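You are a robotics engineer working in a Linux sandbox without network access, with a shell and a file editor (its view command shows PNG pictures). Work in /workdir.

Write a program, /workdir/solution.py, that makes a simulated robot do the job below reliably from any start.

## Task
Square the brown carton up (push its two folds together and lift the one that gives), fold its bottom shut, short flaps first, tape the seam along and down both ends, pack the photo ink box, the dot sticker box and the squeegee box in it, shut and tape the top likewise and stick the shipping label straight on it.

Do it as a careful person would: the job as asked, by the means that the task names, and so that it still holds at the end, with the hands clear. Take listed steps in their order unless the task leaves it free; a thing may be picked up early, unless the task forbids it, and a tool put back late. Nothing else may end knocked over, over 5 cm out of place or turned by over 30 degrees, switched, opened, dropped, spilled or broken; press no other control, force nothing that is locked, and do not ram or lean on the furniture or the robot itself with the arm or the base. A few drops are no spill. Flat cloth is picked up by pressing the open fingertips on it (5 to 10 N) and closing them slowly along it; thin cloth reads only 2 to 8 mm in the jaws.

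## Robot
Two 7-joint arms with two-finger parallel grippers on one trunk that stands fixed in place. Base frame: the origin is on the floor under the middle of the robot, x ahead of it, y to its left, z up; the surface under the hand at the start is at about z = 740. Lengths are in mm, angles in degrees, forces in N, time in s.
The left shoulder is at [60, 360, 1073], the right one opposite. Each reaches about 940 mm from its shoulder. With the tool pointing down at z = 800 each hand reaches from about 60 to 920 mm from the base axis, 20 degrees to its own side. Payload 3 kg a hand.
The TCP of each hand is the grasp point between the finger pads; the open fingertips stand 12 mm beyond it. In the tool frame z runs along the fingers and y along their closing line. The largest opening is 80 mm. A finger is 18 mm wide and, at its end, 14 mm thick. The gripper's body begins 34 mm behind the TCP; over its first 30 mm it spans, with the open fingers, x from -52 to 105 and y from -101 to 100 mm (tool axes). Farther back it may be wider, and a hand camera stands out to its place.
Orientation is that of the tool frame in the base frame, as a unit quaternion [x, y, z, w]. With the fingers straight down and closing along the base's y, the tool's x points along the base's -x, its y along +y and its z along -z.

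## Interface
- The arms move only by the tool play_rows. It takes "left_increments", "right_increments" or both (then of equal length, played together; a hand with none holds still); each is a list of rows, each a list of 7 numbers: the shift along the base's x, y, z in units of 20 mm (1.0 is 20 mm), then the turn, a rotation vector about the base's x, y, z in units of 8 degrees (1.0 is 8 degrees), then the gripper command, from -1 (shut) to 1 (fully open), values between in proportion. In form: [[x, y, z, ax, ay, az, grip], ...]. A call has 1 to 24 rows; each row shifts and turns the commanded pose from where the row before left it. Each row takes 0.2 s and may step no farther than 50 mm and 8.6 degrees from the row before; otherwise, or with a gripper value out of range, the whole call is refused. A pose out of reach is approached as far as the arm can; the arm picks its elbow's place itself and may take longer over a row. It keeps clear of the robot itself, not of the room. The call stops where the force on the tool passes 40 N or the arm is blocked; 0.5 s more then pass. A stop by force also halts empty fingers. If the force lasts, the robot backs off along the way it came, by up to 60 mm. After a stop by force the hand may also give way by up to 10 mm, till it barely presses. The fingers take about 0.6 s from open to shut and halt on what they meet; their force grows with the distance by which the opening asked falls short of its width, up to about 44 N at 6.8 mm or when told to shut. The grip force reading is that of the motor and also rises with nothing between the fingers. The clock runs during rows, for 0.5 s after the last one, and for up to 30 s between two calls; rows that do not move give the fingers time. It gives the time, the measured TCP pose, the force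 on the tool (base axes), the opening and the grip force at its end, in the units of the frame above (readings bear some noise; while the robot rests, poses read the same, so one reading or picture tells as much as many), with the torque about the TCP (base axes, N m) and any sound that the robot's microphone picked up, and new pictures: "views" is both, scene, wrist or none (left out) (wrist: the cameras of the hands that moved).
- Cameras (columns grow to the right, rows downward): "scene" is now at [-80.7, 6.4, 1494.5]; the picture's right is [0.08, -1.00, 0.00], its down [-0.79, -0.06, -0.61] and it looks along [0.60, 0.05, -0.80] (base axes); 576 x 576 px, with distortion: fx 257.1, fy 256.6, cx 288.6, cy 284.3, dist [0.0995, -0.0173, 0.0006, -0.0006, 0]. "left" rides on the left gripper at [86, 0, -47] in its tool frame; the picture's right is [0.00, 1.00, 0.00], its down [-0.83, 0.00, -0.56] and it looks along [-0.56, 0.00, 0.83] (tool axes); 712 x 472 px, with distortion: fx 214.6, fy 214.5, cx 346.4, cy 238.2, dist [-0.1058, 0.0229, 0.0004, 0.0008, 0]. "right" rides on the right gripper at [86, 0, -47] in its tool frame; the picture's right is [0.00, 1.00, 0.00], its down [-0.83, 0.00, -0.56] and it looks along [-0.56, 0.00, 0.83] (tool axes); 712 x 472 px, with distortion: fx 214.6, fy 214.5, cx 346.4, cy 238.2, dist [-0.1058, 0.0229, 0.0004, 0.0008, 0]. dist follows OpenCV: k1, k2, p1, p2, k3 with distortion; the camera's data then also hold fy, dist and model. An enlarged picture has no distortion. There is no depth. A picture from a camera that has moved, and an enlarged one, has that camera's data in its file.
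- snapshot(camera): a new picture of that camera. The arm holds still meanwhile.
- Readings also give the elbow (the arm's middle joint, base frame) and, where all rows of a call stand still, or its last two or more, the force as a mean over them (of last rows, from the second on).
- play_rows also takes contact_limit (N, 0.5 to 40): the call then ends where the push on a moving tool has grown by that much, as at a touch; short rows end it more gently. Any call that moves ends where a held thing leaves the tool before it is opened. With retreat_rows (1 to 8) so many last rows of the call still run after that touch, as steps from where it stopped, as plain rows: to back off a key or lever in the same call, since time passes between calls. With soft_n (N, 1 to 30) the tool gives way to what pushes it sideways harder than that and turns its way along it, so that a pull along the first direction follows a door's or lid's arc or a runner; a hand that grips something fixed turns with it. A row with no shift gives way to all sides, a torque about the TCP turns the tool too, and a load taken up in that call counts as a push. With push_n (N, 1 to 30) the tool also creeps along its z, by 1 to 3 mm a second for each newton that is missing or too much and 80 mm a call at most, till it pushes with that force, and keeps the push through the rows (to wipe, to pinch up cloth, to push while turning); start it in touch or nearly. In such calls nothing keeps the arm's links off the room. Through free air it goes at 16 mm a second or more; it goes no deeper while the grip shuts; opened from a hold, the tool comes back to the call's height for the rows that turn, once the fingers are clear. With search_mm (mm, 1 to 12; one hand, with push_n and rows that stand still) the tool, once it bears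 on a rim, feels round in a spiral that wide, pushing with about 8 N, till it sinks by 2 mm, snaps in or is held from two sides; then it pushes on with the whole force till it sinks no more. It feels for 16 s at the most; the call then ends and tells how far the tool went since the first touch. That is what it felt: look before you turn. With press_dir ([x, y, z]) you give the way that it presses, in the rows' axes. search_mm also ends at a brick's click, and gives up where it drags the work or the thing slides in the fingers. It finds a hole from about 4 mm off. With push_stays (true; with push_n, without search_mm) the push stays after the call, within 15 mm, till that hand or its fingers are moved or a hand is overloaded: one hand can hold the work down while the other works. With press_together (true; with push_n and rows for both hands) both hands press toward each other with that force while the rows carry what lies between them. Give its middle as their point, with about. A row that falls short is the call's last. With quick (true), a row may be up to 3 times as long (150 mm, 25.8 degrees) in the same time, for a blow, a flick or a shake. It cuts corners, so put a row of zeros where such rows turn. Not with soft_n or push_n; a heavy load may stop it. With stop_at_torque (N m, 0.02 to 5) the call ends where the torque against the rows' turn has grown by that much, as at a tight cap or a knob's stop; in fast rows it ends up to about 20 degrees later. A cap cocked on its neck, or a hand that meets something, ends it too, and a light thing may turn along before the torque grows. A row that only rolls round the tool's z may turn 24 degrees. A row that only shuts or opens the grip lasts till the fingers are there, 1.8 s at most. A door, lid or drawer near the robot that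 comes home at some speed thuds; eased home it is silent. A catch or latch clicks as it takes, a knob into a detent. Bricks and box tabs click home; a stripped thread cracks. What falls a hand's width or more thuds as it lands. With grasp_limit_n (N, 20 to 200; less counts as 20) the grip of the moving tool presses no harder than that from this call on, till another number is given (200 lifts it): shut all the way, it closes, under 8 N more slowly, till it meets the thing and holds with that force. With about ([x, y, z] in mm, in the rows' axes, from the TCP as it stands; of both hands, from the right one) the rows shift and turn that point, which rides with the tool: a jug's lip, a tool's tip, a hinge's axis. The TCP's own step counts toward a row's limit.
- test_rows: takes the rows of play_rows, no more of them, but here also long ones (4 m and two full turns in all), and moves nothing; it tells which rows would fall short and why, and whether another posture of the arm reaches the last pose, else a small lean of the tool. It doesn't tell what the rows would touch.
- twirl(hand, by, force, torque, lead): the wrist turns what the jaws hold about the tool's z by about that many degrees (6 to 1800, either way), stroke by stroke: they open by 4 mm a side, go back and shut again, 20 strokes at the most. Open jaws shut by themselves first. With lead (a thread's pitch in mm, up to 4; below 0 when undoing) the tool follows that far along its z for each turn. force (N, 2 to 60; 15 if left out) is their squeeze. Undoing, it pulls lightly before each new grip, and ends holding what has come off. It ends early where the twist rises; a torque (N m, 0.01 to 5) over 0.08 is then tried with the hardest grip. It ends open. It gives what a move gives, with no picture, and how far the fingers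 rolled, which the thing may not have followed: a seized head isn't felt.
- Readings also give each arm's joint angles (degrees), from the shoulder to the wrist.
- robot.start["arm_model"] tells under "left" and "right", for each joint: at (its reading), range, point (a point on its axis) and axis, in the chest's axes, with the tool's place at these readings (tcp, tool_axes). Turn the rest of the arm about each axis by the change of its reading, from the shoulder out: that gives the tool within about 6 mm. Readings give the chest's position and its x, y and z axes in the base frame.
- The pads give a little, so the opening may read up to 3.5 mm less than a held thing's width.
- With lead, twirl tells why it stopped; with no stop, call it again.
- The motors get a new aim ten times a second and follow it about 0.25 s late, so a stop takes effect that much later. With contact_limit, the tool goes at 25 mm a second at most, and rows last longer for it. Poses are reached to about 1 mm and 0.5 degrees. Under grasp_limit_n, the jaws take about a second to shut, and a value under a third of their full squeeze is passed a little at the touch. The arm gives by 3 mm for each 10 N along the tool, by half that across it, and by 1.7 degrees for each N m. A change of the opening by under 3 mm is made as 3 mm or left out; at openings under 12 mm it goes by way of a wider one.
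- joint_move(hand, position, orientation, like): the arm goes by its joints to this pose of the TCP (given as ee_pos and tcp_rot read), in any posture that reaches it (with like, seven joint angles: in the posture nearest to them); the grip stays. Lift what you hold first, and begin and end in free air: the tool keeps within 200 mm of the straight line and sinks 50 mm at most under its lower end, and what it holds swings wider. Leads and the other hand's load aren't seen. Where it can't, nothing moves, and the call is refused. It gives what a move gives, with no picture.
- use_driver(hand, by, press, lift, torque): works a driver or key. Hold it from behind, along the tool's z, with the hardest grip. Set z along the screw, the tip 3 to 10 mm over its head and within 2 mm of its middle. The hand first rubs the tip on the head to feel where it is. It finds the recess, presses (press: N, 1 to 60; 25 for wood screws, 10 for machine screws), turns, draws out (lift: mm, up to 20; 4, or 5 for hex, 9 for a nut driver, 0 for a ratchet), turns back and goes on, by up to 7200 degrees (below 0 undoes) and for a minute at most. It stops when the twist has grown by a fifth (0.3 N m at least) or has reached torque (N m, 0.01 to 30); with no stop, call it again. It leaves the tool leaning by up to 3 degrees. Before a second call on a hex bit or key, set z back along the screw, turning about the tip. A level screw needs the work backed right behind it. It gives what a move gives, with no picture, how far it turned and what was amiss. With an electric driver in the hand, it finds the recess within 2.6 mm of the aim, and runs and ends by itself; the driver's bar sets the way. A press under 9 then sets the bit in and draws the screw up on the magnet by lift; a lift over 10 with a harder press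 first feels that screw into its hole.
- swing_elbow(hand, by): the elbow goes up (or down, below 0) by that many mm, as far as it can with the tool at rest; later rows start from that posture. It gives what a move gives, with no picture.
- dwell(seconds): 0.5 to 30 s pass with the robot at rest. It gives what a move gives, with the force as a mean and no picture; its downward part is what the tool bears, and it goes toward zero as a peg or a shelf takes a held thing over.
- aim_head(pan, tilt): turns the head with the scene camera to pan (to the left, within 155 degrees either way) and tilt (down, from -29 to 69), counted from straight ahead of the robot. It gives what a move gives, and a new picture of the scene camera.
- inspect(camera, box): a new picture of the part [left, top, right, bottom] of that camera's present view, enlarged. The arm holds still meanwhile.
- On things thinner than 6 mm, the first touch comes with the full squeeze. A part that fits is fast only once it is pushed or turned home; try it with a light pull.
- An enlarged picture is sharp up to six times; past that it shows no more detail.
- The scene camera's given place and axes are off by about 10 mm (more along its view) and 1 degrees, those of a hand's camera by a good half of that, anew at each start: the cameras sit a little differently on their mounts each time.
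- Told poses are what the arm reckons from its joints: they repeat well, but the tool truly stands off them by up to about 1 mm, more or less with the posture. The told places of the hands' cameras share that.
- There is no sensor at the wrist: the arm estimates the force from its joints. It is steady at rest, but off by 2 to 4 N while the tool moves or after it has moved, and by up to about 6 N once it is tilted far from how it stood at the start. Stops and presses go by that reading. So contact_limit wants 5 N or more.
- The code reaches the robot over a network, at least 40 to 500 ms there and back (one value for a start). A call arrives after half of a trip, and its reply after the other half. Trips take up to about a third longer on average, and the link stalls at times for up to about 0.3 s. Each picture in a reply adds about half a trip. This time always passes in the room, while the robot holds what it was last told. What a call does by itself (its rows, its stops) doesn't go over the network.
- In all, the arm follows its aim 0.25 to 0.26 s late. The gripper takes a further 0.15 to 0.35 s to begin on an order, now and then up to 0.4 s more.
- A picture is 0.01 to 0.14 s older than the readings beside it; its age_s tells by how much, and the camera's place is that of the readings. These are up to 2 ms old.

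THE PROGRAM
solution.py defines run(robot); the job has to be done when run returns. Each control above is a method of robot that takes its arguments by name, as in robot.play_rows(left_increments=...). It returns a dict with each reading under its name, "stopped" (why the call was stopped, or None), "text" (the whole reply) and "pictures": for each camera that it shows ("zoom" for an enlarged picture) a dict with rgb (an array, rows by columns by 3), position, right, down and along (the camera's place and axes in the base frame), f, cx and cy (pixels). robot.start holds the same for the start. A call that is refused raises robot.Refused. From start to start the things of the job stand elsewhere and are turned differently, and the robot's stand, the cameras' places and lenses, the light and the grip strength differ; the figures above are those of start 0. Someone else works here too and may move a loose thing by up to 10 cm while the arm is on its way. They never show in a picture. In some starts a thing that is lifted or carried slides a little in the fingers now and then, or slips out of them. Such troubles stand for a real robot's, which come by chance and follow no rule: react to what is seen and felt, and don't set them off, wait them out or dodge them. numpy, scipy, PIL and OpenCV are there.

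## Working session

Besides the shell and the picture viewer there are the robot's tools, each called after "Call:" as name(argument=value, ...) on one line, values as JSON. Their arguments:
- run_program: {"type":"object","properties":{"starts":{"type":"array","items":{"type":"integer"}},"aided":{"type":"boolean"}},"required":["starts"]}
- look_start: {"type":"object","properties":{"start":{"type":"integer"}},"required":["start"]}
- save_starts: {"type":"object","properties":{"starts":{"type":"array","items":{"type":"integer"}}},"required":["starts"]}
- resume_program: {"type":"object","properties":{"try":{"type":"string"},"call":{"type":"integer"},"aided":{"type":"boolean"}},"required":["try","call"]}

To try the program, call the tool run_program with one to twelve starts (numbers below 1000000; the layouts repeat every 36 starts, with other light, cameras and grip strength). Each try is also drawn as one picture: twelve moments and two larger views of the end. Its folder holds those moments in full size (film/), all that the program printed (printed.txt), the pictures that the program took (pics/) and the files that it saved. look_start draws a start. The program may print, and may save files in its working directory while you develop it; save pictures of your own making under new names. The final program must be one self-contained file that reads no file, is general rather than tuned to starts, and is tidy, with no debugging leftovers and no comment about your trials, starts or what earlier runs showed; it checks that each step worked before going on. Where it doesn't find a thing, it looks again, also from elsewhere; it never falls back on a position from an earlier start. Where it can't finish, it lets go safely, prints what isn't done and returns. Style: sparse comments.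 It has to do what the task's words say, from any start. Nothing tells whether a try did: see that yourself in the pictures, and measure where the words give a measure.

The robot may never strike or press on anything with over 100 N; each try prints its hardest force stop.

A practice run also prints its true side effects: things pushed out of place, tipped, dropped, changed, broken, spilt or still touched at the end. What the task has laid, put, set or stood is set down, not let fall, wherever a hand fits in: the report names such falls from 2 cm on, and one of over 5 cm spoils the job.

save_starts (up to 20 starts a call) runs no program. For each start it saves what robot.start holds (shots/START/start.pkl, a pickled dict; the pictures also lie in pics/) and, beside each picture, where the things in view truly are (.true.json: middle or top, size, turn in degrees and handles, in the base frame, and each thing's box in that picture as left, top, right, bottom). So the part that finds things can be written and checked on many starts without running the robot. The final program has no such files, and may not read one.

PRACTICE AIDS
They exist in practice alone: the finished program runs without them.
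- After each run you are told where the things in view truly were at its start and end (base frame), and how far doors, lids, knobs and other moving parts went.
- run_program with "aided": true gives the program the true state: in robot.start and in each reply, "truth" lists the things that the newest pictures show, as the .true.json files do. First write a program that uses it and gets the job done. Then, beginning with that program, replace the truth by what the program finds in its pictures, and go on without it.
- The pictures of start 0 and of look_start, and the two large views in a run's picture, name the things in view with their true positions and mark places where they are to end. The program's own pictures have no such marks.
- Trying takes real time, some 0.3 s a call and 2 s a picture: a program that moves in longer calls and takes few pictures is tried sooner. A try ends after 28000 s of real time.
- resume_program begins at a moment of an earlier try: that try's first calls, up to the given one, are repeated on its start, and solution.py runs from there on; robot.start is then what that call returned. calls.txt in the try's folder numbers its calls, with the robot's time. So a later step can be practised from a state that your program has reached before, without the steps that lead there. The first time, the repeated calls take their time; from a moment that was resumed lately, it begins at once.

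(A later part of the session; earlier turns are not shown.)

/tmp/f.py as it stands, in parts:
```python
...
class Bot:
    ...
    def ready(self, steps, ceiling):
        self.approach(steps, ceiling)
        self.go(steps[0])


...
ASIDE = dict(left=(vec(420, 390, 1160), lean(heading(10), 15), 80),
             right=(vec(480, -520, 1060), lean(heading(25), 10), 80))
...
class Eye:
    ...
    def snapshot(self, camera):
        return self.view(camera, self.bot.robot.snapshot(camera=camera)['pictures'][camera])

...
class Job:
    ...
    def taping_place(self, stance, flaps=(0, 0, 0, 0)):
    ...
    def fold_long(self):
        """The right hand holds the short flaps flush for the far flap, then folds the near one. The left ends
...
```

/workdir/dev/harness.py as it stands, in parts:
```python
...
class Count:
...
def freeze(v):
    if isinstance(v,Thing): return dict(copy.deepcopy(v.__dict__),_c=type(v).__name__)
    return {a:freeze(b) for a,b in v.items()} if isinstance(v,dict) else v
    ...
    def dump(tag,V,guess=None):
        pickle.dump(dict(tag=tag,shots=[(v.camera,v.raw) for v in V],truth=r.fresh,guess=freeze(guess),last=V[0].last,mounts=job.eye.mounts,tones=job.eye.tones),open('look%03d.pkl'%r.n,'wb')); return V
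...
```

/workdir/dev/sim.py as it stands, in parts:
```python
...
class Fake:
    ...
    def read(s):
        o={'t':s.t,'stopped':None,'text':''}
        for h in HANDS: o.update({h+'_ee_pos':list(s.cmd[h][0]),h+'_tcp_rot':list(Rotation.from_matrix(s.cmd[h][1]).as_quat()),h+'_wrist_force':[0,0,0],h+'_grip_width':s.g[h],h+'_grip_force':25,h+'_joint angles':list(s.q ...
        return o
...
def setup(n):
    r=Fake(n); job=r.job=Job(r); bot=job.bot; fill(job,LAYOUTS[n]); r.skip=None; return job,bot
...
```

View /workdir/runs/094_start431/film.png

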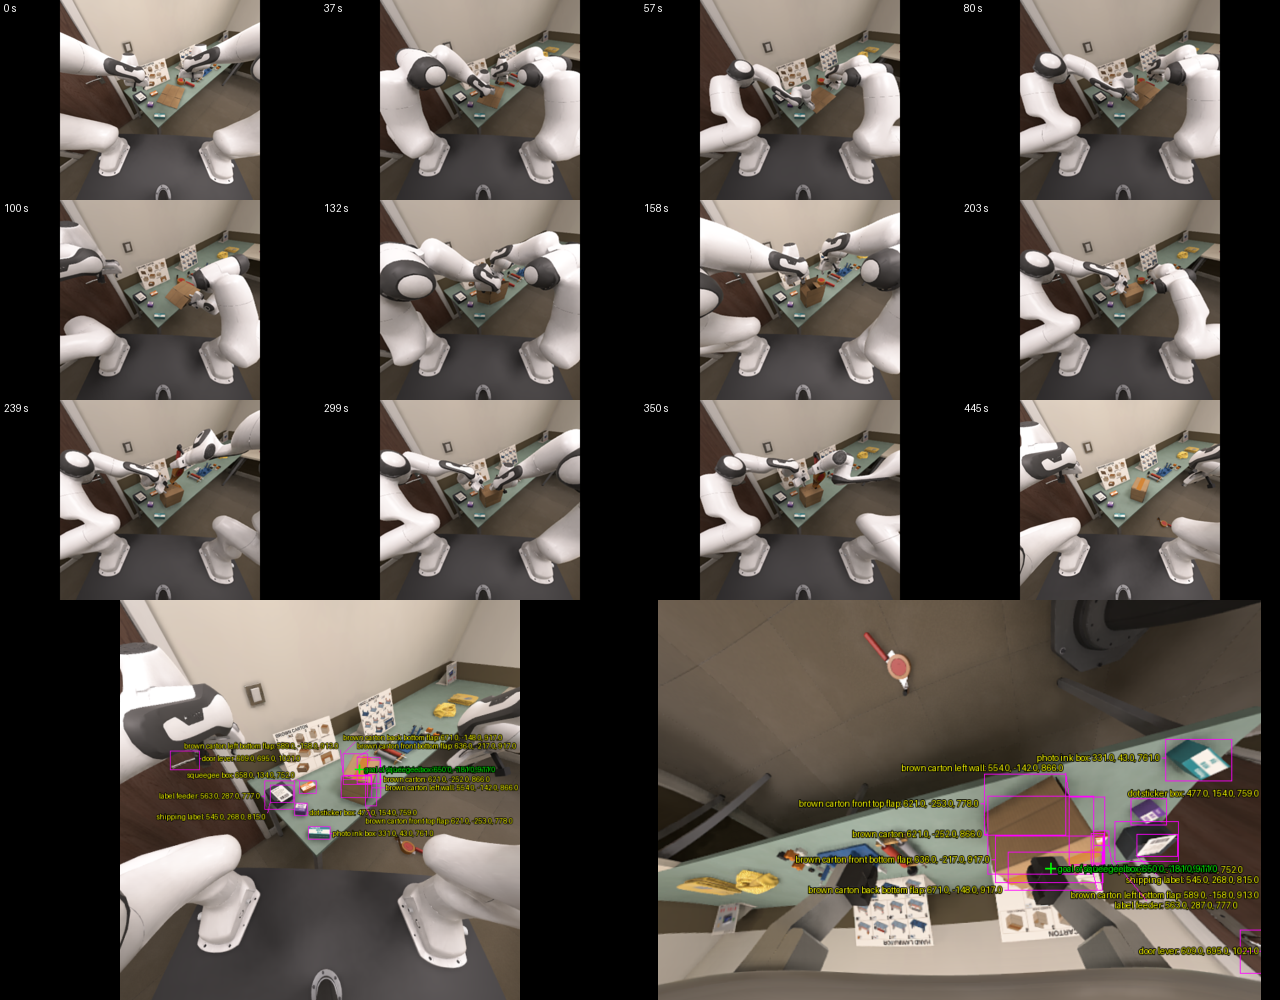

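View /workdir/runs/094_start438/film.png

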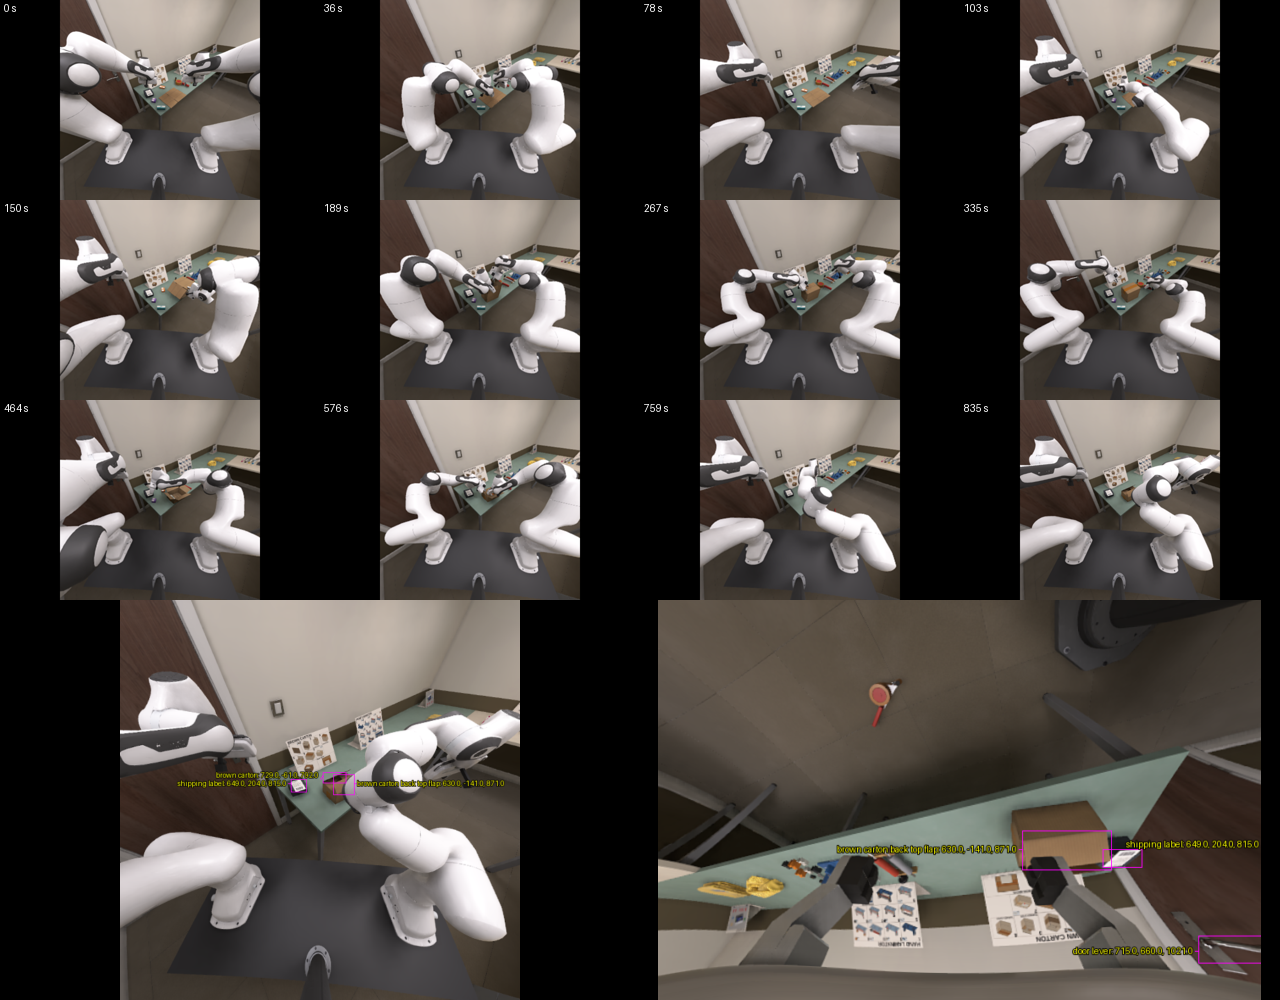

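```bash
cd /workdir && grep -n "" runs/094_start438/calls.txt | sed -n '385,470p' | cut -d: -f2 | tr '\n' ';' | cut -c1-2500; echo; ls runs/094_start438/pics | grep png | tail -90 | head -60 | tr '\n' ' '; echo; ls runs/094_start431/pics | grep png | tail -60 | tr '\n' ' '; cat dev/x_cold.py; cat src/55_fallen.py
```

```text
385 547.6 s snapshot;386 547.8 s snapshot;387 550.0 s play_rows;388 551.1 s play_rows;389 552.1 s play_rows;390 554.0 s play_rows;391 555.2 s play_rows;392 556.7 s play_rows;393 556.8 s inspect;394 556.9 s snapshot;395 557.1 s snapshot;396 561.2 s play_rows;397 564.2 s joint_move;398 567.6 s play_rows;399 567.6 s inspect;400 567.8 s snapshot;401 568.0 s snapshot;402 570.3 s play_rows;403 572.2 s play_rows;404 576.0 s play_rows;405 577.5 s play_rows;406 579.1 s play_rows;407 579.2 s inspect;408 579.3 s snapshot;409 579.5 s snapshot;410 581.3 s play_rows;411 585.2 s play_rows;412 585.3 s inspect;413 585.4 s snapshot;414 585.6 s snapshot;415 587.3 s play_rows;416 588.5 s play_rows;417 590.1 s play_rows;418 591.8 s play_rows;419 591.9 s inspect;420 592.0 s snapshot;421 592.2 s snapshot;422 592.7 s inspect;423 592.9 s snapshot;424 593.0 s snapshot;425 595.8 s play_rows;426 595.9 s inspect;427 596.0 s snapshot;428 596.2 s snapshot;429 597.6 s play_rows;430 597.6 s inspect;431 597.8 s snapshot;432 598.0 s snapshot;433 599.5 s play_rows;434 601.2 s play_rows;435 603.0 s play_rows;436 605.6 s play_rows;437 608.5 s play_rows;438 613.3 s joint_move;439 615.2 s play_rows;440 616.0 s play_rows;441 618.0 s play_rows;442 621.9 s joint_move;443 625.2 s joint_move;444 626.5 s play_rows;445 626.5 s inspect;446 626.7 s inspect;447 626.8 s snapshot;448 627.0 s snapshot;449 634.8 s play_rows;450 635.5 s play_rows;451 635.6 s snapshot;452 643.2 s play_rows;453 643.9 s play_rows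;454 644.0 s snapshot;455 652.7 s play_rows;456 654.0 s joint_move;457 656.8 s joint_move;458 658.3 s play_rows;459 658.3 s snapshot;460 667.5 s play_rows;461 668.3 s play_rows;462 668.3 s snapshot;463 676.5 s play_rows;464 677.2 s play_rows;465 680.8 s play_rows;466 681.5 s play_rows;467 681.6 s inspect;468 681.8 s inspect;469 681.9 s snapshot;470 682.1 s snapshot;

354_left.png 355_right.png 359_zoom.png 360_left.png 361_right.png 363_zoom.png 364_left.png 365_right.png 372_zoom.png 373_left.png 374_right.png 382_right.png 385_zoom.png 386_left.png 387_right.png 389_zoom.png 390_left.png 391_right.png 393_zoom.png 394_left.png 395_right.png 402_zoom.png 403_left.png 404_right.png 412_right.png 415_zoom.png 416_left.png 417_right.png 421_zoom.png 422_left.png 423_right.png 427_zoom.png 428_left.png 429_right.png 436_zoom.png 437_left.png 438_right.png 442_zoom.png 443_left.png 444_right.png 451_zoom.png 452_left.png 453_right.png 456_zoom.png 457_left.png 458_right.png 463_zoom.png 464_left.png 465_right.png 466_zoom.png 467_left.png 468_right.png 470_zoom.png 471_left.png 472_right.png 474_zoom.png 475_left.png 476_right.png 490_zoom.png 491_zoom.png 
128_zoom.png 129_left.png 130_right.png 137_zoom.png 138_left.png 139_right.png 143_zoom.png 144_left.png 145_right.png 150_zoom.png 151_left.png 152_right.png 153_zoom.png 154_left.png 155_right.png 158_zoom.png 159_left.png 160_right.png 162_zoom.png 163_left.png 164_right.png 179_zoom.png 180_left.png 181_right.png 214_zoom.png 215_zoom.png 216_left.png 217_right.png 221_zoom.png 222_left.png 223_right.png 228_zoom.png 229_left.png 230_right.png 233_zoom.png 234_left.png 235_right.png 241_zoom.png 242_left.png 243_right.png 244_zoom.png 245_left.png 246_right.png 248_zoom.png 249_left.png 250_right.png 252_zoom.png 253_left.png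 254_right.png 266_zoom.png 267_left.png 268_right.png 300_zoom.png 301_zoom.png 302_left.png 303_right.png 307_left.png 310_left.png 313_right.png 317_right.png 
def cold(robot,start_no,n,f):
    """Resume without a checkpoint: f(job) runs on a fresh Job."""
    S=pickle.load(open('/workdir/shots/%d/start.pkl'%start_no,'rb'))
    r=Count(robot,n); r.start=dict(S,**{a:v for a,v in (r.start if 'left_ee_pos' in r.start else r.dwell(seconds=0.5)).items() if a!='pictures'})
    view0=Eye.view
    def view(s,camera,picture):
        v=view0(s,camera,picture); v.raw=picture; return v
    Eye.view=view
    job=Job(r); r.bot=job.bot; job.find_table(job.eye.head); f(job,r)
def film(job,r,tag=''):
    k=job.carton; r.fresh={}; v=job.eye.zoom(k.at(0,-36),120); w=job.eye.snapshot('left'); x=job.eye.snapshot('right'); t=r.fresh.get('shipping label')
    cv2.imwrite('lab%03d.png'%r.n,np.hstack([cv2.resize(v.raw['rgb'],(472,472)),w.raw['rgb'][:,120:592],x.raw['rgb'][:,120:592]])[...,::-1])
    if t: d=vec(*t['centre'])-k.at(0,-36); note('   LABEL',r.n,tag,rr((d@k.left,d@k.far,d[2]),1),t['tilt'],t['foot_top_z'])
def lay409(job,r):
    bot=job.bot; p,R,_=bot.pose('left'); yaw=bearing(R[:,2]); k=job.carton=Carton(vec(0,0,0),yaw,'upright',90,(90,)*4)
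    k.middle=on_table(k.middle+vec(512.8,-186.5,0)-lay_hand(k,1,39,14,45)[0]); side=1 if R[:,0]@k.far>0 else -1; note(say(k),side)
    bot.aim['left']=p,R,0; bot.aim['right']=bot.aim['right'][:2]+(30,); film(job,r)
    for where in ((20,100,40),(8,78,40),(14,66,40),(26,45,40),(36,25,42),(39,14,45)): bot.go(dict(left=lay_hand(k,side,*where)),step=8); film(job,r,where)
    for where in ((-60,45),(-45,28),(-28,12)): bot.go(dict(right=dab_hand(k,*where))); film(job,r,where)
def redo409(job,r):
    bot=job.bot; p,R,_=bot.pose('left'); yaw=bearing(R[:,2]); k=job.carton=Carton(vec(0,0,0),yaw,'upright',90,(90,)*4)
    k.middle=on_table(k.middle+vec(512.8,-186.5,0)-lay_hand(k,1,39,14,45)[0]); job.label_side=1
    bot.aim['left']=p-Z*3,R,0; bot.aim['right']=bot.aim['right'][0]-Z*3,bot.aim['right'][1],30
    for where in ((39,22,45,16),(80,24,45,16),(160,120,45,0)): bot.go(dict(left=lay_hand(k,1,*where)),step=6 if where[0]<100 else 45)
    bot.kept_shut={'left'}; bot.go(dict(right=dab_hand(k,-68,110))); film(job,r)
    f=job.blocks['label feeder']=Feeder('label feeder',vec(570,115,0),-32); f.loaded=False; job.gun=Gun(vec(882,-405,0),49)
    for c,m in MOUNTS409.items(): job.eye.mounts[c][:]=m
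    t=things(r.snapshot(camera='scene'))['red tape gun']; job.gun=Gun(vec(*t['handles'][0]),t['yaw']); job.gun_home=job.gun.like(); job.gun_rest=job.gun.like()
    locate0=locate
    def located(thing,V):
        m=locate0(thing,V); note('   look',r.n,thing.name,rr(m.thing.middle,1),m.thing.yaw,m.agree,m.belied,m.sure); return m
    globals()['locate']=located
    go0=bot.go
    def go(poses,**o):
        x=go0(poses,**o)
        if stage()=='label' and 'left' in poses and norm(bot.aim['left'][0]-k.at(0,-36))<130: film(job,r)
        return x
    bot.go=go
    job.troubles=1; steps=job.steps()[-2:]; job.steps=lambda:steps; print(job.work()); film(job,r)
MOUNTS409={'scene': np.array([-3.30965493,  9.83559947, -0.50434579, -0.15195249, -0.2671178 ,
       -0.89759073]), 'left': np.array([-0.29959046, -1.20297679,  7.89606243, -0.15303369, -0.4457495 ,
       -0.80927157]), 'right': np.array([ 4.86625056, -2.51754079,  2.46026405, -0.47749626, -0.25980727,
       -0.08960972])}

    # --- A fallen gun ---
    def laying_place(self):
        """Where a hanging gun can be laid, as near to its usual place as may be."""
        things=self.others(self.gun)+self.carton.plates(); rest=self.gun_rest
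        def value(gun):
            outline=gun.outline()
            lacks=self.bot.spare(right_only(lay_gun_poses(gun,False)))-15,room(outline,things)-30,770-((outline-self.corner)@self.along).max()
            return np.minimum(lacks,0).sum()-norm(gun.middle-rest.middle)/20-abs(gun.yaw-rest.yaw)/4
        return max((Gun(self.place(along,back),rest.yaw+angle) for along in range(560,741,30) for back in range(-45,121,15) for angle in (0,20,40)),key=value)
    def lay_gun(self):
        """Lifts a fallen gun by its end, so lightly that it swings down between the jaws, and lays it on its proper side. False if no hand gets there."""
        gun=self.gun; bot=self.bot; things=self.others(gun)+self.carton.plates(); goal=self.laying_place()
        def path(side,swing,roll):
            R=gun.pose()[1]@turn(heading(0),roll)@lean(heading(0),swing,side); grasp=gun.at(Gun.END)+Z*5,R,44
            return [shifted(grasp,-70*R[:,2]),grasp,bot.raised('right',(grasp[0],frame(-Z,np.cross(Z,R[:,1])),0),TABLE+370)]
        hows=[(side,swing+180*(gun.tilt[2,2]<0),roll) for roll in (0,15,-15) for swing in (0,15,-15,30,-30,42,-42) for side in (False,True)]
        hows=[how for how in hows if bot.spare(right_only(path(*how)))>6 and clearance(path(*how)[:2],things)>4]
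        plan,how=bot.best(((right_only(path(*how)),how) for how in hows),self.ceiling)
        if not plan or plan.score<2: return False
        self.hover(gun,lambda:right_only(path(*how))); steps=right_only(path(*how))
        self.close_in(steps[1]); bot.go(dict(right=shifted(bot.aim['right'],0,0)),hold=5,grasp_limit_n=20)
        expect(18<bot.width('right')<28,'the handle is not in the fingers')
        bot.go(steps[2],step=20); steps=right_only(lay_gun_poses(goal,how[0])); bot.ready(steps,TABLE+360)
        for step in steps[1:-1]: bot.go(step,step=25)
        bot.go(steps[-1],step=8,contact_limit=8); bot.grip('right',44,grasp_limit_n=200); bot.go(dict(right=shifted(bot.aim['right'],Z*100)))
        self.gun=goal; self.look(goal)
        return True
    def topple_gun(self):
        """Tips a gun that stands on the edge of its roll onto its side, toward the back of the table."""
        gun=self.gun; way=gun.pose()[1][:,2]*(1,1,0); way*=np.sign(way@self.back)
        expect(self.stroke(gun,[gun.at(Gun.ROLLER)-way*58-Z*3],way*85),'the tape gun is out of reach'); self.find_again()
    def restore_gun(self):
        """Brings a gun that has slipped out of the fingers back to its usual place."""
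        for tries in range(6):
            gun,rest=self.gun,self.gun_rest; up=gun.tilt[2,2]
            if up>0.99 and abs(wrap(gun.yaw-rest.yaw))<55 and self.gun_holds(gun,rest):
                self.gun=Gun(gun.middle,gun.yaw)
                if not gun.near(rest,40,15): self.move_gun(rest)
                return
            if abs(up)<0.5: self.topple_gun()
            elif not self.lay_gun():
                way=self.place(580-20*tries,max(55,85-15*tries))-on_table(gun.at(Gun.ROLL))
                touches=[gun.at(Gun.ROLL)+Z*29-self.along*x for x in (0,22,42)]
                expect(self.tow(gun,touches,self.free_shifts(gun,way,min(norm(way),180),80)),'the tape gun is out of reach')
        raise Trouble('the tape gun cannot be laid right')
```

```bash
cd /workdir && cat dev/harness.py | head -120; cat dev/build.py; cat dev/mont.py
```

```text
import json,pickle,time,copy,traceback
T00=time.time()
def note(*a):
    with open('dev.txt','a') as f: print(*a,file=f)
def rr(v,n=0): return np.round(np.asarray(v,float),n).tolist() if n else np.round(np.asarray(v,float)).astype(int).tolist()
def things(r):
    t=r.get('truth',[]); t=t['things'] if isinstance(t,dict) else t
    return {x['name']:x for x in t}
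class Count:
    def __init__(s,r,n): s.r=r; s.n=n; s.start=r.start; s.Refused=r.Refused; s.truth={}; s.fresh={}
    def __getattr__(s,k):
        f=getattr(s.r,k)
        def g(**kw):
            try: x=f(**kw)
            except s.Refused as e: note(s.n,k,'REFUSED',e); raise
            s.n+=1; s.fresh.update(things(x) if x.get('pictures') else {})
            if 'left_ee_pos' in x:
                hs=[h for h in HANDS if h+'_increments' in kw or kw.get('hand')==h]
                who=[q.name+':%d'%q.lineno for q in traceback.extract_stack() if q.name in STAGE_NAMES][-1:]
                note(s.n,k[:4],'t%.0f'%x['t'],*who,*['%s%s e%s F%s M%s w%.1f q%s'%(h[0],rr(x[h+'_ee_pos']),rr(x[h+'_ee_pos']-(vec(*kw['position']) if 'position' in kw else s.bot.aim[h][0]),1),rr(x[h+'_wrist_force']),rr(x[h+'_torque'],2),x[h+'_grip_width'],rr(x[h+'_joint angles'])) for h in hs],x.get('heard',''),x['stopped'] or '')
            return x
        return g
def true_carton(T,k):
    """Best effort reading of the truth into a copy of the carton."""
    k=copy.deepcopy(k); g=lambda n:T.get('brown carton '+n); c=T.get('brown carton')
    if g('left wall'): k.skew=g('left wall')['now']
    elif g('back wall'): k.skew=180-g('back wall')['now']
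    sk=k.skew
    if c: k.yaw+=wrap(c['yaw']-k.yaw,180)
    u,v=-k.left,k.far
    if k.stance=='lying':
        if c: k.middle=on_table(c['centre'])
        return k
    sg=1 if k.stance=='inverted' else -1
    if sg<0: k.skew=180-sk
    side=75*(u*cos(k.skew)+v*sin(k.skew))+1.75*v; est=[]
    if c: est.append(on_table(c['centre'])+sg*side)
    if g('back wall'): est.append(on_table(g('back wall')['centre'])-sg*side)
    if est: k.middle=np.mean(est,0)
    end='bottom' if sg>0 else 'top'
    for i,n in enumerate(('left','right','back','front') if sg>0 else ('left','right','front','back')):
        if g('%s %s flap'%(n,end)): k.flaps[i]=g('%s %s flap'%(n,end))['now']
    return k
def say(k): return '%s %s yaw%.1f sk%.0f %s'%(k.stance[:3],rr(k.middle[:2],1),k.yaw,k.skew,rr(k.flaps))
def fill(job,L):
    job.corner=vec(*L['corner']); job.along,job.back=heading(-45),heading(45); job.carton=Carton(L['carton'],L['carton'][2])
    for n,a in zip(SIZES,('ink','dot','squeegee','feeder')): job.blocks[n]=(Feeder if a=='feeder' else Block)(n,L[a],L[a][2])
    job.gun=Gun(job.corner+vec(622,-399,0),50); furnish(job)
def furnish(job):
    keep=table_corner; globals()['table_corner']=lambda v:(job.corner,bearing(job.along)); job.find_table(None); globals()['table_corner']=keep
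def true_thing(T,x):
    if isinstance(x,Carton): return true_carton(T,x)
    x=x.like(); t=T.get('red tape gun' if isinstance(x,Gun) else 'shipping label' if isinstance(x,Label) else x.name)
    if t: x.middle=vec(*t['centre']) if isinstance(x,Label) else on_table(t['handles'][0] if isinstance(x,Gun) else t['centre']); x.yaw+=wrap(t['yaw']-x.yaw,x.PERIOD); x.tilt=t['tilt']; return x
STEPS=['drag','tidy','open_up','stand','square','fold_short','fold_long','take_gun','tape','park_gun','check_tape','flip','flare','pack_all','fold_short','slide_top','fold_long','take_gun','tape','park_gun','check_tape','label','return_gun']
FINE=set(STEPS)-{'pack_all','slide_top'}|{'pack','survey','recover','slide'}
STAGE_NAMES=FINE|{'pick','move_gun','restage','roll','stroke','set_down','let_go','tour','lay_gun','lay_strip'}
def pack_all(job):
    for name in ITEMS: job.pack(name)
Job.pack_all=pack_all
Job.slide_top=lambda j:j.slide(j.taping_place('upright',j.carton.flaps))
def project(pic,P):
    P=np.asarray(P,float); d=P-np.array(pic['position']); w=d@np.array(pic['along'])
    x,y=d@np.array(pic['right'])/w,d@np.array(pic['down'])/w
    k1,k2=pic.get('dist',np.zeros(5))[:2]; r=x*x+y*y; g=1+k1*r+k2*r*r
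    return np.stack([pic['f']*x*g+pic['cx'],pic['f']*y*g+pic['cy']],-1)
def thaw(v):
    if isinstance(v,dict) and '_c' in v: c=globals()[v['_c']]; o=c.__new__(c); o.__dict__.update(copy.deepcopy({a:b for a,b in v.items() if a!='_c'})); return o
    return {a:thaw(b) for a,b in v.items()} if isinstance(v,dict) else v
def freeze(v):
    if isinstance(v,Thing): return dict(copy.deepcopy(v.__dict__),_c=type(v).__name__)
    return {a:freeze(b) for a,b in v.items()} if isinstance(v,dict) else v
def stage(): return ([q.name for q in traceback.extract_stack() if q.name in STAGE_NAMES] or ['?'])[-1]
def versus(T,x):
    if not T or isinstance(x,HeldGun): return ''
    t=true_thing(T,x)
    if t is None: return 'no truth'
    e='err%s %.1f'%(rr(((x.middle-t.middle)@spin(t.yaw))[:2],1),wrap(x.yaw-t.yaw,180))
    return e+(' sk%.0f fl%s tilt%s'%(x.skew-t.skew,rr(x.flaps-t.flaps),T.get('brown carton',{}).get('tilt')) if isinstance(x,Carton) else ' tilt%s'%t.tilt)
def dev_run(robot,resume=None,stop=None,then=None,only=None):
    """resume: (run folder, call number of a checkpoint); stop: (fine step, count)"""
    S=pickle.load(open('/workdir/runs/%s/step%03d.pkl'%resume,'rb')) if resume else None
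    r=Count(robot,S['n'] if S else 0); G=globals()
    if S: r.start=dict(S['start'],**{a:v for a,v in (r.start if 'left_ee_pos' in r.start else r.dwell(seconds=0.5)).items() if a!='pictures'})
    start=S['start'] if S else {a:r.start[a] for a in ('arm_model','chest position','pictures')}; start['pictures']={'scene':start['pictures']['scene']}
    state=dict(top=S['top'] if S else 0,done=list(S['done']) if S else [],skip=list(S['done']) if S else [],count={})
    view0=Eye.view
    def view(s,camera,picture):
        v=view0(s,camera,picture); v.raw=picture; v.last={a:x for a,x in s.bot.last.items() if a not in('pictures','truth')}; return v
    Eye.view=view
    def dump(tag,V,guess=None):
        pickle.dump(dict(tag=tag,shots=[(v.camera,v.raw) for v in V],truth=r.fresh,guess=freeze(guess),last=V[0].last,mounts=job.eye.mounts,tones=job.eye.tones),open('look%03d.pkl'%r.n,'wb')); return V
    views0=Eye.views
    def views(s,thing,*a): r.fresh={}; return dump(stage(),views0(s,thing,*a),thing)
    Eye.views=views; tour0=Job.tour
    def tour(s):
        r.fresh={}
        for V in tour0(s): yield dump('tour',V)
    Job.tour=tour; locate0=locate
    def located(thing,V):
        m=locate0(thing,V); x=m.thing
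        note('   look',r.n,say(x) if isinstance(x,Carton) else '%s %s yaw%.1f'%(x.name,rr(x.middle[:2],1),x.yaw),'moved',rr((x.middle-thing.middle)[:2]),rr(x.yaw-thing.yaw),'| %d/%d %s'%(m.agree,m.belied,'sure' if m.sure else 'WRONG' if m.wrong else 'UNSURE'),versus(r.fresh,x)); return m
    G['locate']=located; seek0=Job.seek
    def seek(s,shapes,V):
        x=seek0(s,shapes,V); note('   seek',shapes[0].name,x and (say(x) if isinstance(x,Carton) else rr(np.r_[x.middle[:2],x.yaw,getattr(x,'size',[])]),versus(r.fresh,x))); return x
    Job.seek=seek; grip0=Job.look_at_grip
    def look_at_grip(s):
        grip0(s); p,R,_=s.bot.pose('right'); t=r.fresh.get('red tape gun'); m,A=HeldGun((p,R),s.grip).pose()
        note('   grip',rr(s.grip[0],1),'turn %.1f'%Rotation.from_matrix(s.grip[1]@Gun.GRIP[1].T).as_rotvec(degrees=True)[1],*(['true handle',rr((vec(*t['handles'][0])-m)@A,1),'centre',rr((vec(*t['centre'])-m)@A,1)] if t else []))
    Job.look_at_grip=look_at_grip
    for fn in ('shares','area_within'):
        def logged(*a,f=G[fn],fn=fn):
            x=f(*a); x=list(x) if fn=='shares' else x; note('  ',fn,rr(x,2)); return x
        G[fn]=logged
    job=Job(r); bot=r.bot=job.bot; enter=bot.enter
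    def loud(plan): plan and note('   plan %.0f'%plan.score,plan.order,*['%s:%s%.0f'%(h[0],'g' if w.glide else 'j' if h in plan.entry else '-',w.score) for h,w in plan.ways.items()]); enter(plan)
    bot.enter=loud
    if S:
        job.__dict__.update(thaw(S['job'])); job.gun_rest=job.gun_rest or job.gun_home and job.gun.like(); bot.aim=S['aim']; bot.arm['right'].load=S['load']; job.eye.tones=S['tones']; furnish(job)
import sys,glob,py_compile
src=''.join(open(f).read() for f in sorted(glob.glob('/workdir/src/*.py')))+open('/workdir/dev/harness.py').read()+''.join(open('/workdir/dev/'+f).read() for f in sys.argv[2:])
open('/workdir/solution.py','w').write(src+'\ndef run(robot): dev_run(robot,%s)\n'%(sys.argv[1] if len(sys.argv)>1 else ''))
py_compile.compile('/workdir/solution.py',doraise=True); print('built')
import sys,glob
from PIL import Image, ImageDraw
# mont.py cols width files...
cols=int(sys.argv[1]); w=int(sys.argv[2]); fs=[f for a in sys.argv[3:] for f in sorted(glob.glob(a))]
ims=[Image.open(f).convert('RGB') for f in fs]
ims=[i.resize((w,int(i.height*w/i.width)),Image.LANCZOS) for i in ims]
rows=[ims[i:i+cols] for i in range(0,len(ims),cols)]
H=[max(i.height for i in r) for r in rows]
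W=Image.new('RGB',(cols*w,sum(H))); y=0;k=0
for r,h in zip(rows,H):
    for j,i in enumerate(r):
        W.paste(i,(j*w,y)); ImageDraw.Draw(W).text((j*w+3,y+3),fs[k].split('/')[-1],fill=(255,255,0)); k+=1
    y+=h
W.save('/workdir/pics/m.png'); print(W.size,len(fs))
```

Call:
save_starts(starts=[431,438])

```text
shots/431: start.pkl, pics/000_scene.true.json, pics/000_right.true.json, pics/000_left.true.json
shots/438: start.pkl, pics/000_scene.true.json, pics/000_right.true.json, pics/000_left.true.json
```

```bash
cd /workdir && export OMP_NUM_THREADS=1 OPENBLAS_NUM_THREADS=1 && sed -n 70,125p src/20_things.py && cat > /tmp/g1.py <<'EOF'
LIB=1
exec(open('/workdir/dev/sim.py').read())
globals()['expect']=lambda c,why:None
def state(job):
    r=job.bot.robot
    return dict(q=copy.deepcopy(r.q),g=dict(r.g),aim=copy.deepcopy(job.bot.aim),job=freeze({a:v for a,v in vars(job).items() if a not in('bot','eye')}))
def one(a):
    n,stance=a
    job,bot=setup(n); bot.robot.skip='gun'; job.blocks={'label feeder':job.blocks['label feeder']}
    flaps=(65,65,0,0) if stance=='inverted' else (65,65,-65,-65)
    job.carton=job.taping_place(stance,flaps); bot.ready([ASIDE],job.ceiling)
    try:
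        job.fold_long(); return state(job)
    except Exception as e: print(n,stance,e)
from multiprocessing import Pool
A=[(n,s) for n in range(36) for s in ('inverted','upright')]
pickle.dump(dict(zip(A,Pool(2).map(one,A))),open('/tmp/gun_states.pkl','wb')); print('done')
EOF
(nohup python3 /tmp/g1.py > /tmp/g1.txt 2>&1 &); cat > solution.py <<'EOF'
def run(robot):
    s=robot.start
    for k,v in s.items():
        if k not in ('pictures','text','arm_model'): print(k,v)
    robot.snapshot(camera='scene'); robot.snapshot(camera='left'); robot.snapshot(camera='right')
EOF
```

```text
        if self.skew>10: self.skew+=by[3]
        if self.stance!='lying': self.flaps=self.flaps+by[4:]
    def parts(self):
        parts=[('card',plate.corners()) for plate in self.plates()]
        if self.stance=='upright': parts.append(('card',Box(self.middle+Z*3.5,spin(self.yaw),(103,77,3.4)).corners()))
        return parts
    def plates(self):
        u,v,up,base=-self.left,self.far,Z,self.middle+Z*(self.top-52.5)
        if self.stance=='lying':
            v,up=Z,-self.far; base=self.middle+u*75*cos(self.skew)+Z*(75*sin(self.skew)+CARD)
        side=u*cos(self.skew)+v*sin(self.skew); out=u*sin(self.skew)-v*cos(self.skew); plates=[]
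        walls=[(-105*u-1.3*out,-out,side,76,72.4,0),(105*u+1.3*out,out,side,76,72.4,0),(75*side+1.75*v,v,u,106,102.4,1.75),(-75*side-1.75*v,-v,u,106,102.4,1.75)]
        for (offset,normal,edge,half,flap_half,lift),angle in zip(walls,self.flaps):
            plates.append(Box(base+offset,np.column_stack([normal,edge,up]),(1.75,half,50.75)))
            along=up*cos(angle)-normal*sin(angle); length=37.3+lift/2
            plates.append(Box(base+offset+up*(49+lift)+along*length,np.column_stack([np.cross(edge,along),edge,along]),(1.75,flap_half,length)))
            if self.stance!='upright': plates.append(Box(base+offset-up*(49+lift+length),np.column_stack([normal,edge,up]),(1.75,flap_half,length)))
        return plates

class Gun(Thing):
    """The tape gun. Its x runs from the middle of the handle toward the roller, and z is up where it lies as it should."""
    name='tape gun'
    ROLLER=vec(235,-33,0)
    ROLL=vec(130,26.6,-0.5)
    GRIP=vec(35,0,0),lean(vec(1,0,0),30)
    END=vec(-38,0,0)
    height,tilt=29,np.eye(3)
    def __init__(self,middle,yaw): self.middle,self.yaw=on_table(middle),yaw
    def pose(self): return self.middle+Z*self.height,spin(self.yaw)@self.tilt
    def at(self,points): return self.pose()[0]+points@self.pose()[1].T
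    def faces(self):
        """The gun as it may have come to rest: on either side, or on the edge of its roll."""
        rests=(29,0,0),(23,180,0),(31,-90,21.6)
        return [self.like(height=height,tilt=turn((0,-1,0),pitch)@turn((1,0,0),roll),SPREAD=vec(30,30,10,1.5,1.5,1.5)) for height,roll,pitch in rests]
    def vary(self,by):
        super().vary(by)
        if len(by)>3: self.height,self.tilt=self.height+by[3],Rotation.from_rotvec((by[4],by[5],0),degrees=True).as_matrix()@self.tilt
    def parts(self):
        handle=Box(vec(5.5,0,-0.5),np.eye(3),(64.5,10.2,14.5)).corners(); hub=disc(Gun.ROLL+Z*24*np.sign(self.tilt[2,2]+0.5),36.8,0)
        return [('red',self.at(handle)),('red',self.at(hub)),('tape',self.at(disc(Gun.ROLL,54.3,24)))]
    def boxes(self):
        parts=(Gun.ROLL,(55,55,29)),((0,0,0),(60,12,17)),((160,-20,0),(90,28,29))
        return [Box(self.at(vec(*middle)),self.pose()[1],half) for middle,half in parts]
    def outline(self): return np.vstack([box.surface() for box in self.boxes()])
    def grasp(self,along=35,tilt=30,camera_low=True,roll=0,up=0):
        axis=heading(self.yaw)
        return self.at(vec(along,0,0))+Z*up,turn(axis,roll)@lean(axis,tilt,camera_low),60

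class HeldGun(Gun):
    """The gun in the jaws, where it can slide and turn. The grip is the hand's place and axes in the gun's frame."""
    SPREAD=vec(6,4,4)
    def __init__(self,hand,grip): self.hand,self.grip=hand,grip
    def vary(self,by): self.grip=self.grip[0]+vec(by[0],0,by[1]),turn(vec(0,1,0),by[2])@self.grip[1]
    def pose(self):
        axes=self.hand[1]@self.grip[1].T
        return self.hand[0]-axes@self.grip[0],axes
```

Call:
resume_program(try="094_start438", call=438)

```text
start 438: the program ran to its end; ended at 614 s after 3 calls; force stops 1, the hardest at 40 N; side effects: order gun on the floor; order back top is still touched; order front top is still touched; picture: runs/096_start438/film.png
truly, at the start (base frame, mm): brown carton middle [604.0, -95.0, 742.0], turned -44.0 degrees; photo ink box middle [432.0, 16.0, 761.0], turned 93.0 degrees; brown carton inside top [573.0, -127.0, 819.0], turned -44.0 degrees; dot sticker box middle [552.0, 124.0, 759.0], turned 172.0 degrees; squeegee box middle [866.0, 18.0, 752.0], turned -105.0 degrees; shipping label middle [649.0, 204.0, 815.0], turned -60.0 degrees; label feeder middle [671.0, 217.0, 777.0], turned -60.0 degrees; brown carton back bottom flap middle [650.0, -263.0, 751.0], turned to 0.0 degrees (shut 90.0, open 0.0); brown carton left top flap middle [642.0, -13.0, 748.0], turned to 0.0 degrees (shut 90.0, open 0.0); brown carton front bottom flap middle [542.0, -159.0, 742.0], turned to -0.0 degrees (shut 90.0, open 0.0); brown carton left bottom flap middle [523.0, -135.0, 748.0], turned to 0.0 degrees (shut 90.0, open 0.0); brown carton back wall middle [712.0, -200.0, 751.0], turned to 178.0 degrees (shut 90.0, open 0.0); brown carton front top flap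 middle [666.0, -31.0, 742.0], turned to -0.0 degrees (shut 90.0, open 0.0); brown carton left wall middle [583.0, -74.0, 748.0], turned to 2.0 degrees (shut 90.0, open 0.0); brown carton back top flap middle [774.0, -136.0, 751.0], turned to 0.0 degrees (shut 90.0, open 0.0)
truly, at the end (base frame, mm): brown carton middle [729.0, -62.0, 792.0], turned -54.0 degrees; photo ink box middle [625.0, -49.0, 768.0], turned 33.0 degrees; dot sticker box middle [668.0, -110.0, 762.0], turned 125.0 degrees; squeegee box middle [668.0, -109.0, 793.0], turned -145.0 degrees; shipping label middle [649.0, 204.0, 815.0], turned -60.0 degrees; brown carton left top flap middle [630.0, -53.0, 839.0], turned to 89.6 degrees (shut 90.0, open 0.0); brown carton front top flap middle [699.0, -84.0, 845.0], turned to 87.2 degrees (shut 90.0, open 0.0); brown carton back top flap middle [640.0, -135.0, 844.0], turned to 88.0 degrees (shut 90.0, open 0.0); brown carton left wall middle [607.0, -23.0, 792.0], turned to 87.4 degrees (shut 90.0, open 0.0); brown carton left bottom flap middle [630.0, -53.0, 745.0], turned to 89.7 degrees (shut 90.0, open 0.0); brown carton back wall middle [609.0, -157.0, 792.0], turned to 92.6 degrees (shut 90.0, open 0.0); brown carton right top flap middle [708.0, -166.0, 839.0], turned to 89.6 degrees (shut 90.0, open 0.0); brown carton front bottom flap middle [698.0, -85.0, 742.0], turned to 90.0 degrees (shut 90.0, open 0.0); brown carton right bottom flap middle [708.0, -166.0, 745.0], turned to 89.7 degrees (shut 90.0, open 0.0); brown carton right wall middle [731.0, -197.0, 792.0], turned to 87.4 degrees (shut 90.0, open 0.0); label feeder middle [671.0, 217.0, 777.0], turned -60.0 degrees
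truly, parts that move: brown carton back bottom flap turns from 90 (shut) to 0 (open) degrees: 0 at the start, -1.9 to 90.3 on the way, 90 at the end; brown carton left top flap turns from 90 (shut) to 0 (open) degrees: 0 at the start, -121.9 to 125.2 on the way, 89.6 at the end; brown carton front bottom flap turns from 90 (shut) to 0 (open) degrees: -0 at the start, -3 to 90.3 on the way, 90 at the end; brown carton left bottom flap turns from 90 (shut) to 0 (open) degrees: 0 at the start, -4.9 to 123.5 on the way, 89.7 at the end; brown carton back wall turns from 90 (shut) to 0 (open) degrees: 178 at the start, 46.5 to 178 on the way, 92.6 at the end; brown carton front top flap turns from 90 (shut) to 0 (open) degrees: -0 at the start, -121.3 to 90.3 on the way, 87.2 at the end; brown carton left wall turns from 90 (shut) to 0 (open) degrees: 2 at the start, 2 to 133.5 on the way, 87.4 at the end; brown carton back top flap turns from 90 (shut) to 0 (open) degrees: 0 at the start, -118.2 to 90.3 on the way, 88 at the end
stopped stopped (left hand): the force on the tool passed its limit at 40 N (the readings are from after the stop); the commanded pose is now the measured one
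t 613.3
left_ee_pos [643.4, -60.0, 861.4]
left_tcp_rot [0.709, 0.593, -0.294, 0.246]
left_wrist_force [-0.1, -0.3, 5.1]
left_torque [-0.39, -0.25, -0.33]
left_grip_width 69.4
left_grip_force 0.1
left_joint angles [-21.0, 68.8, 61.4, 97.1, -19.3, 31.7, -72.0]
left_elbow [373.8, 402.9, 1151.0]
right_ee_pos [786.4, -272.8, 1115.3]
right_tcp_rot [0.845, 0.227, 0.462, -0.148]
right_wrist_force [-1.7, 2.5, -0.1]
right_torque [-0.52, 0.09, 0.16]
right_grip_width 0.0
right_grip_force 24.5
right_joint angles [-63.3, 62.8, 82.4, 105.2, -75.9, 18.9, -164.8]
right_elbow [262.0, -579.1, 1208.0]
chest position [-0.1, -0.2, 1072.9]
chest axes [[1.0, -0.0001, 0.0], [0.0001, 1.0, 0.0], [0.0, 0.0, 1.0]]
head pan, tilt [3.3, 48.2]
heard rip, snap
stops so far 1, the hardest at 40 N
stopped (left hand) the force on the tool passed its limit at 40 N (the readings are from after the stop); the commanded pose is now the measured one
```

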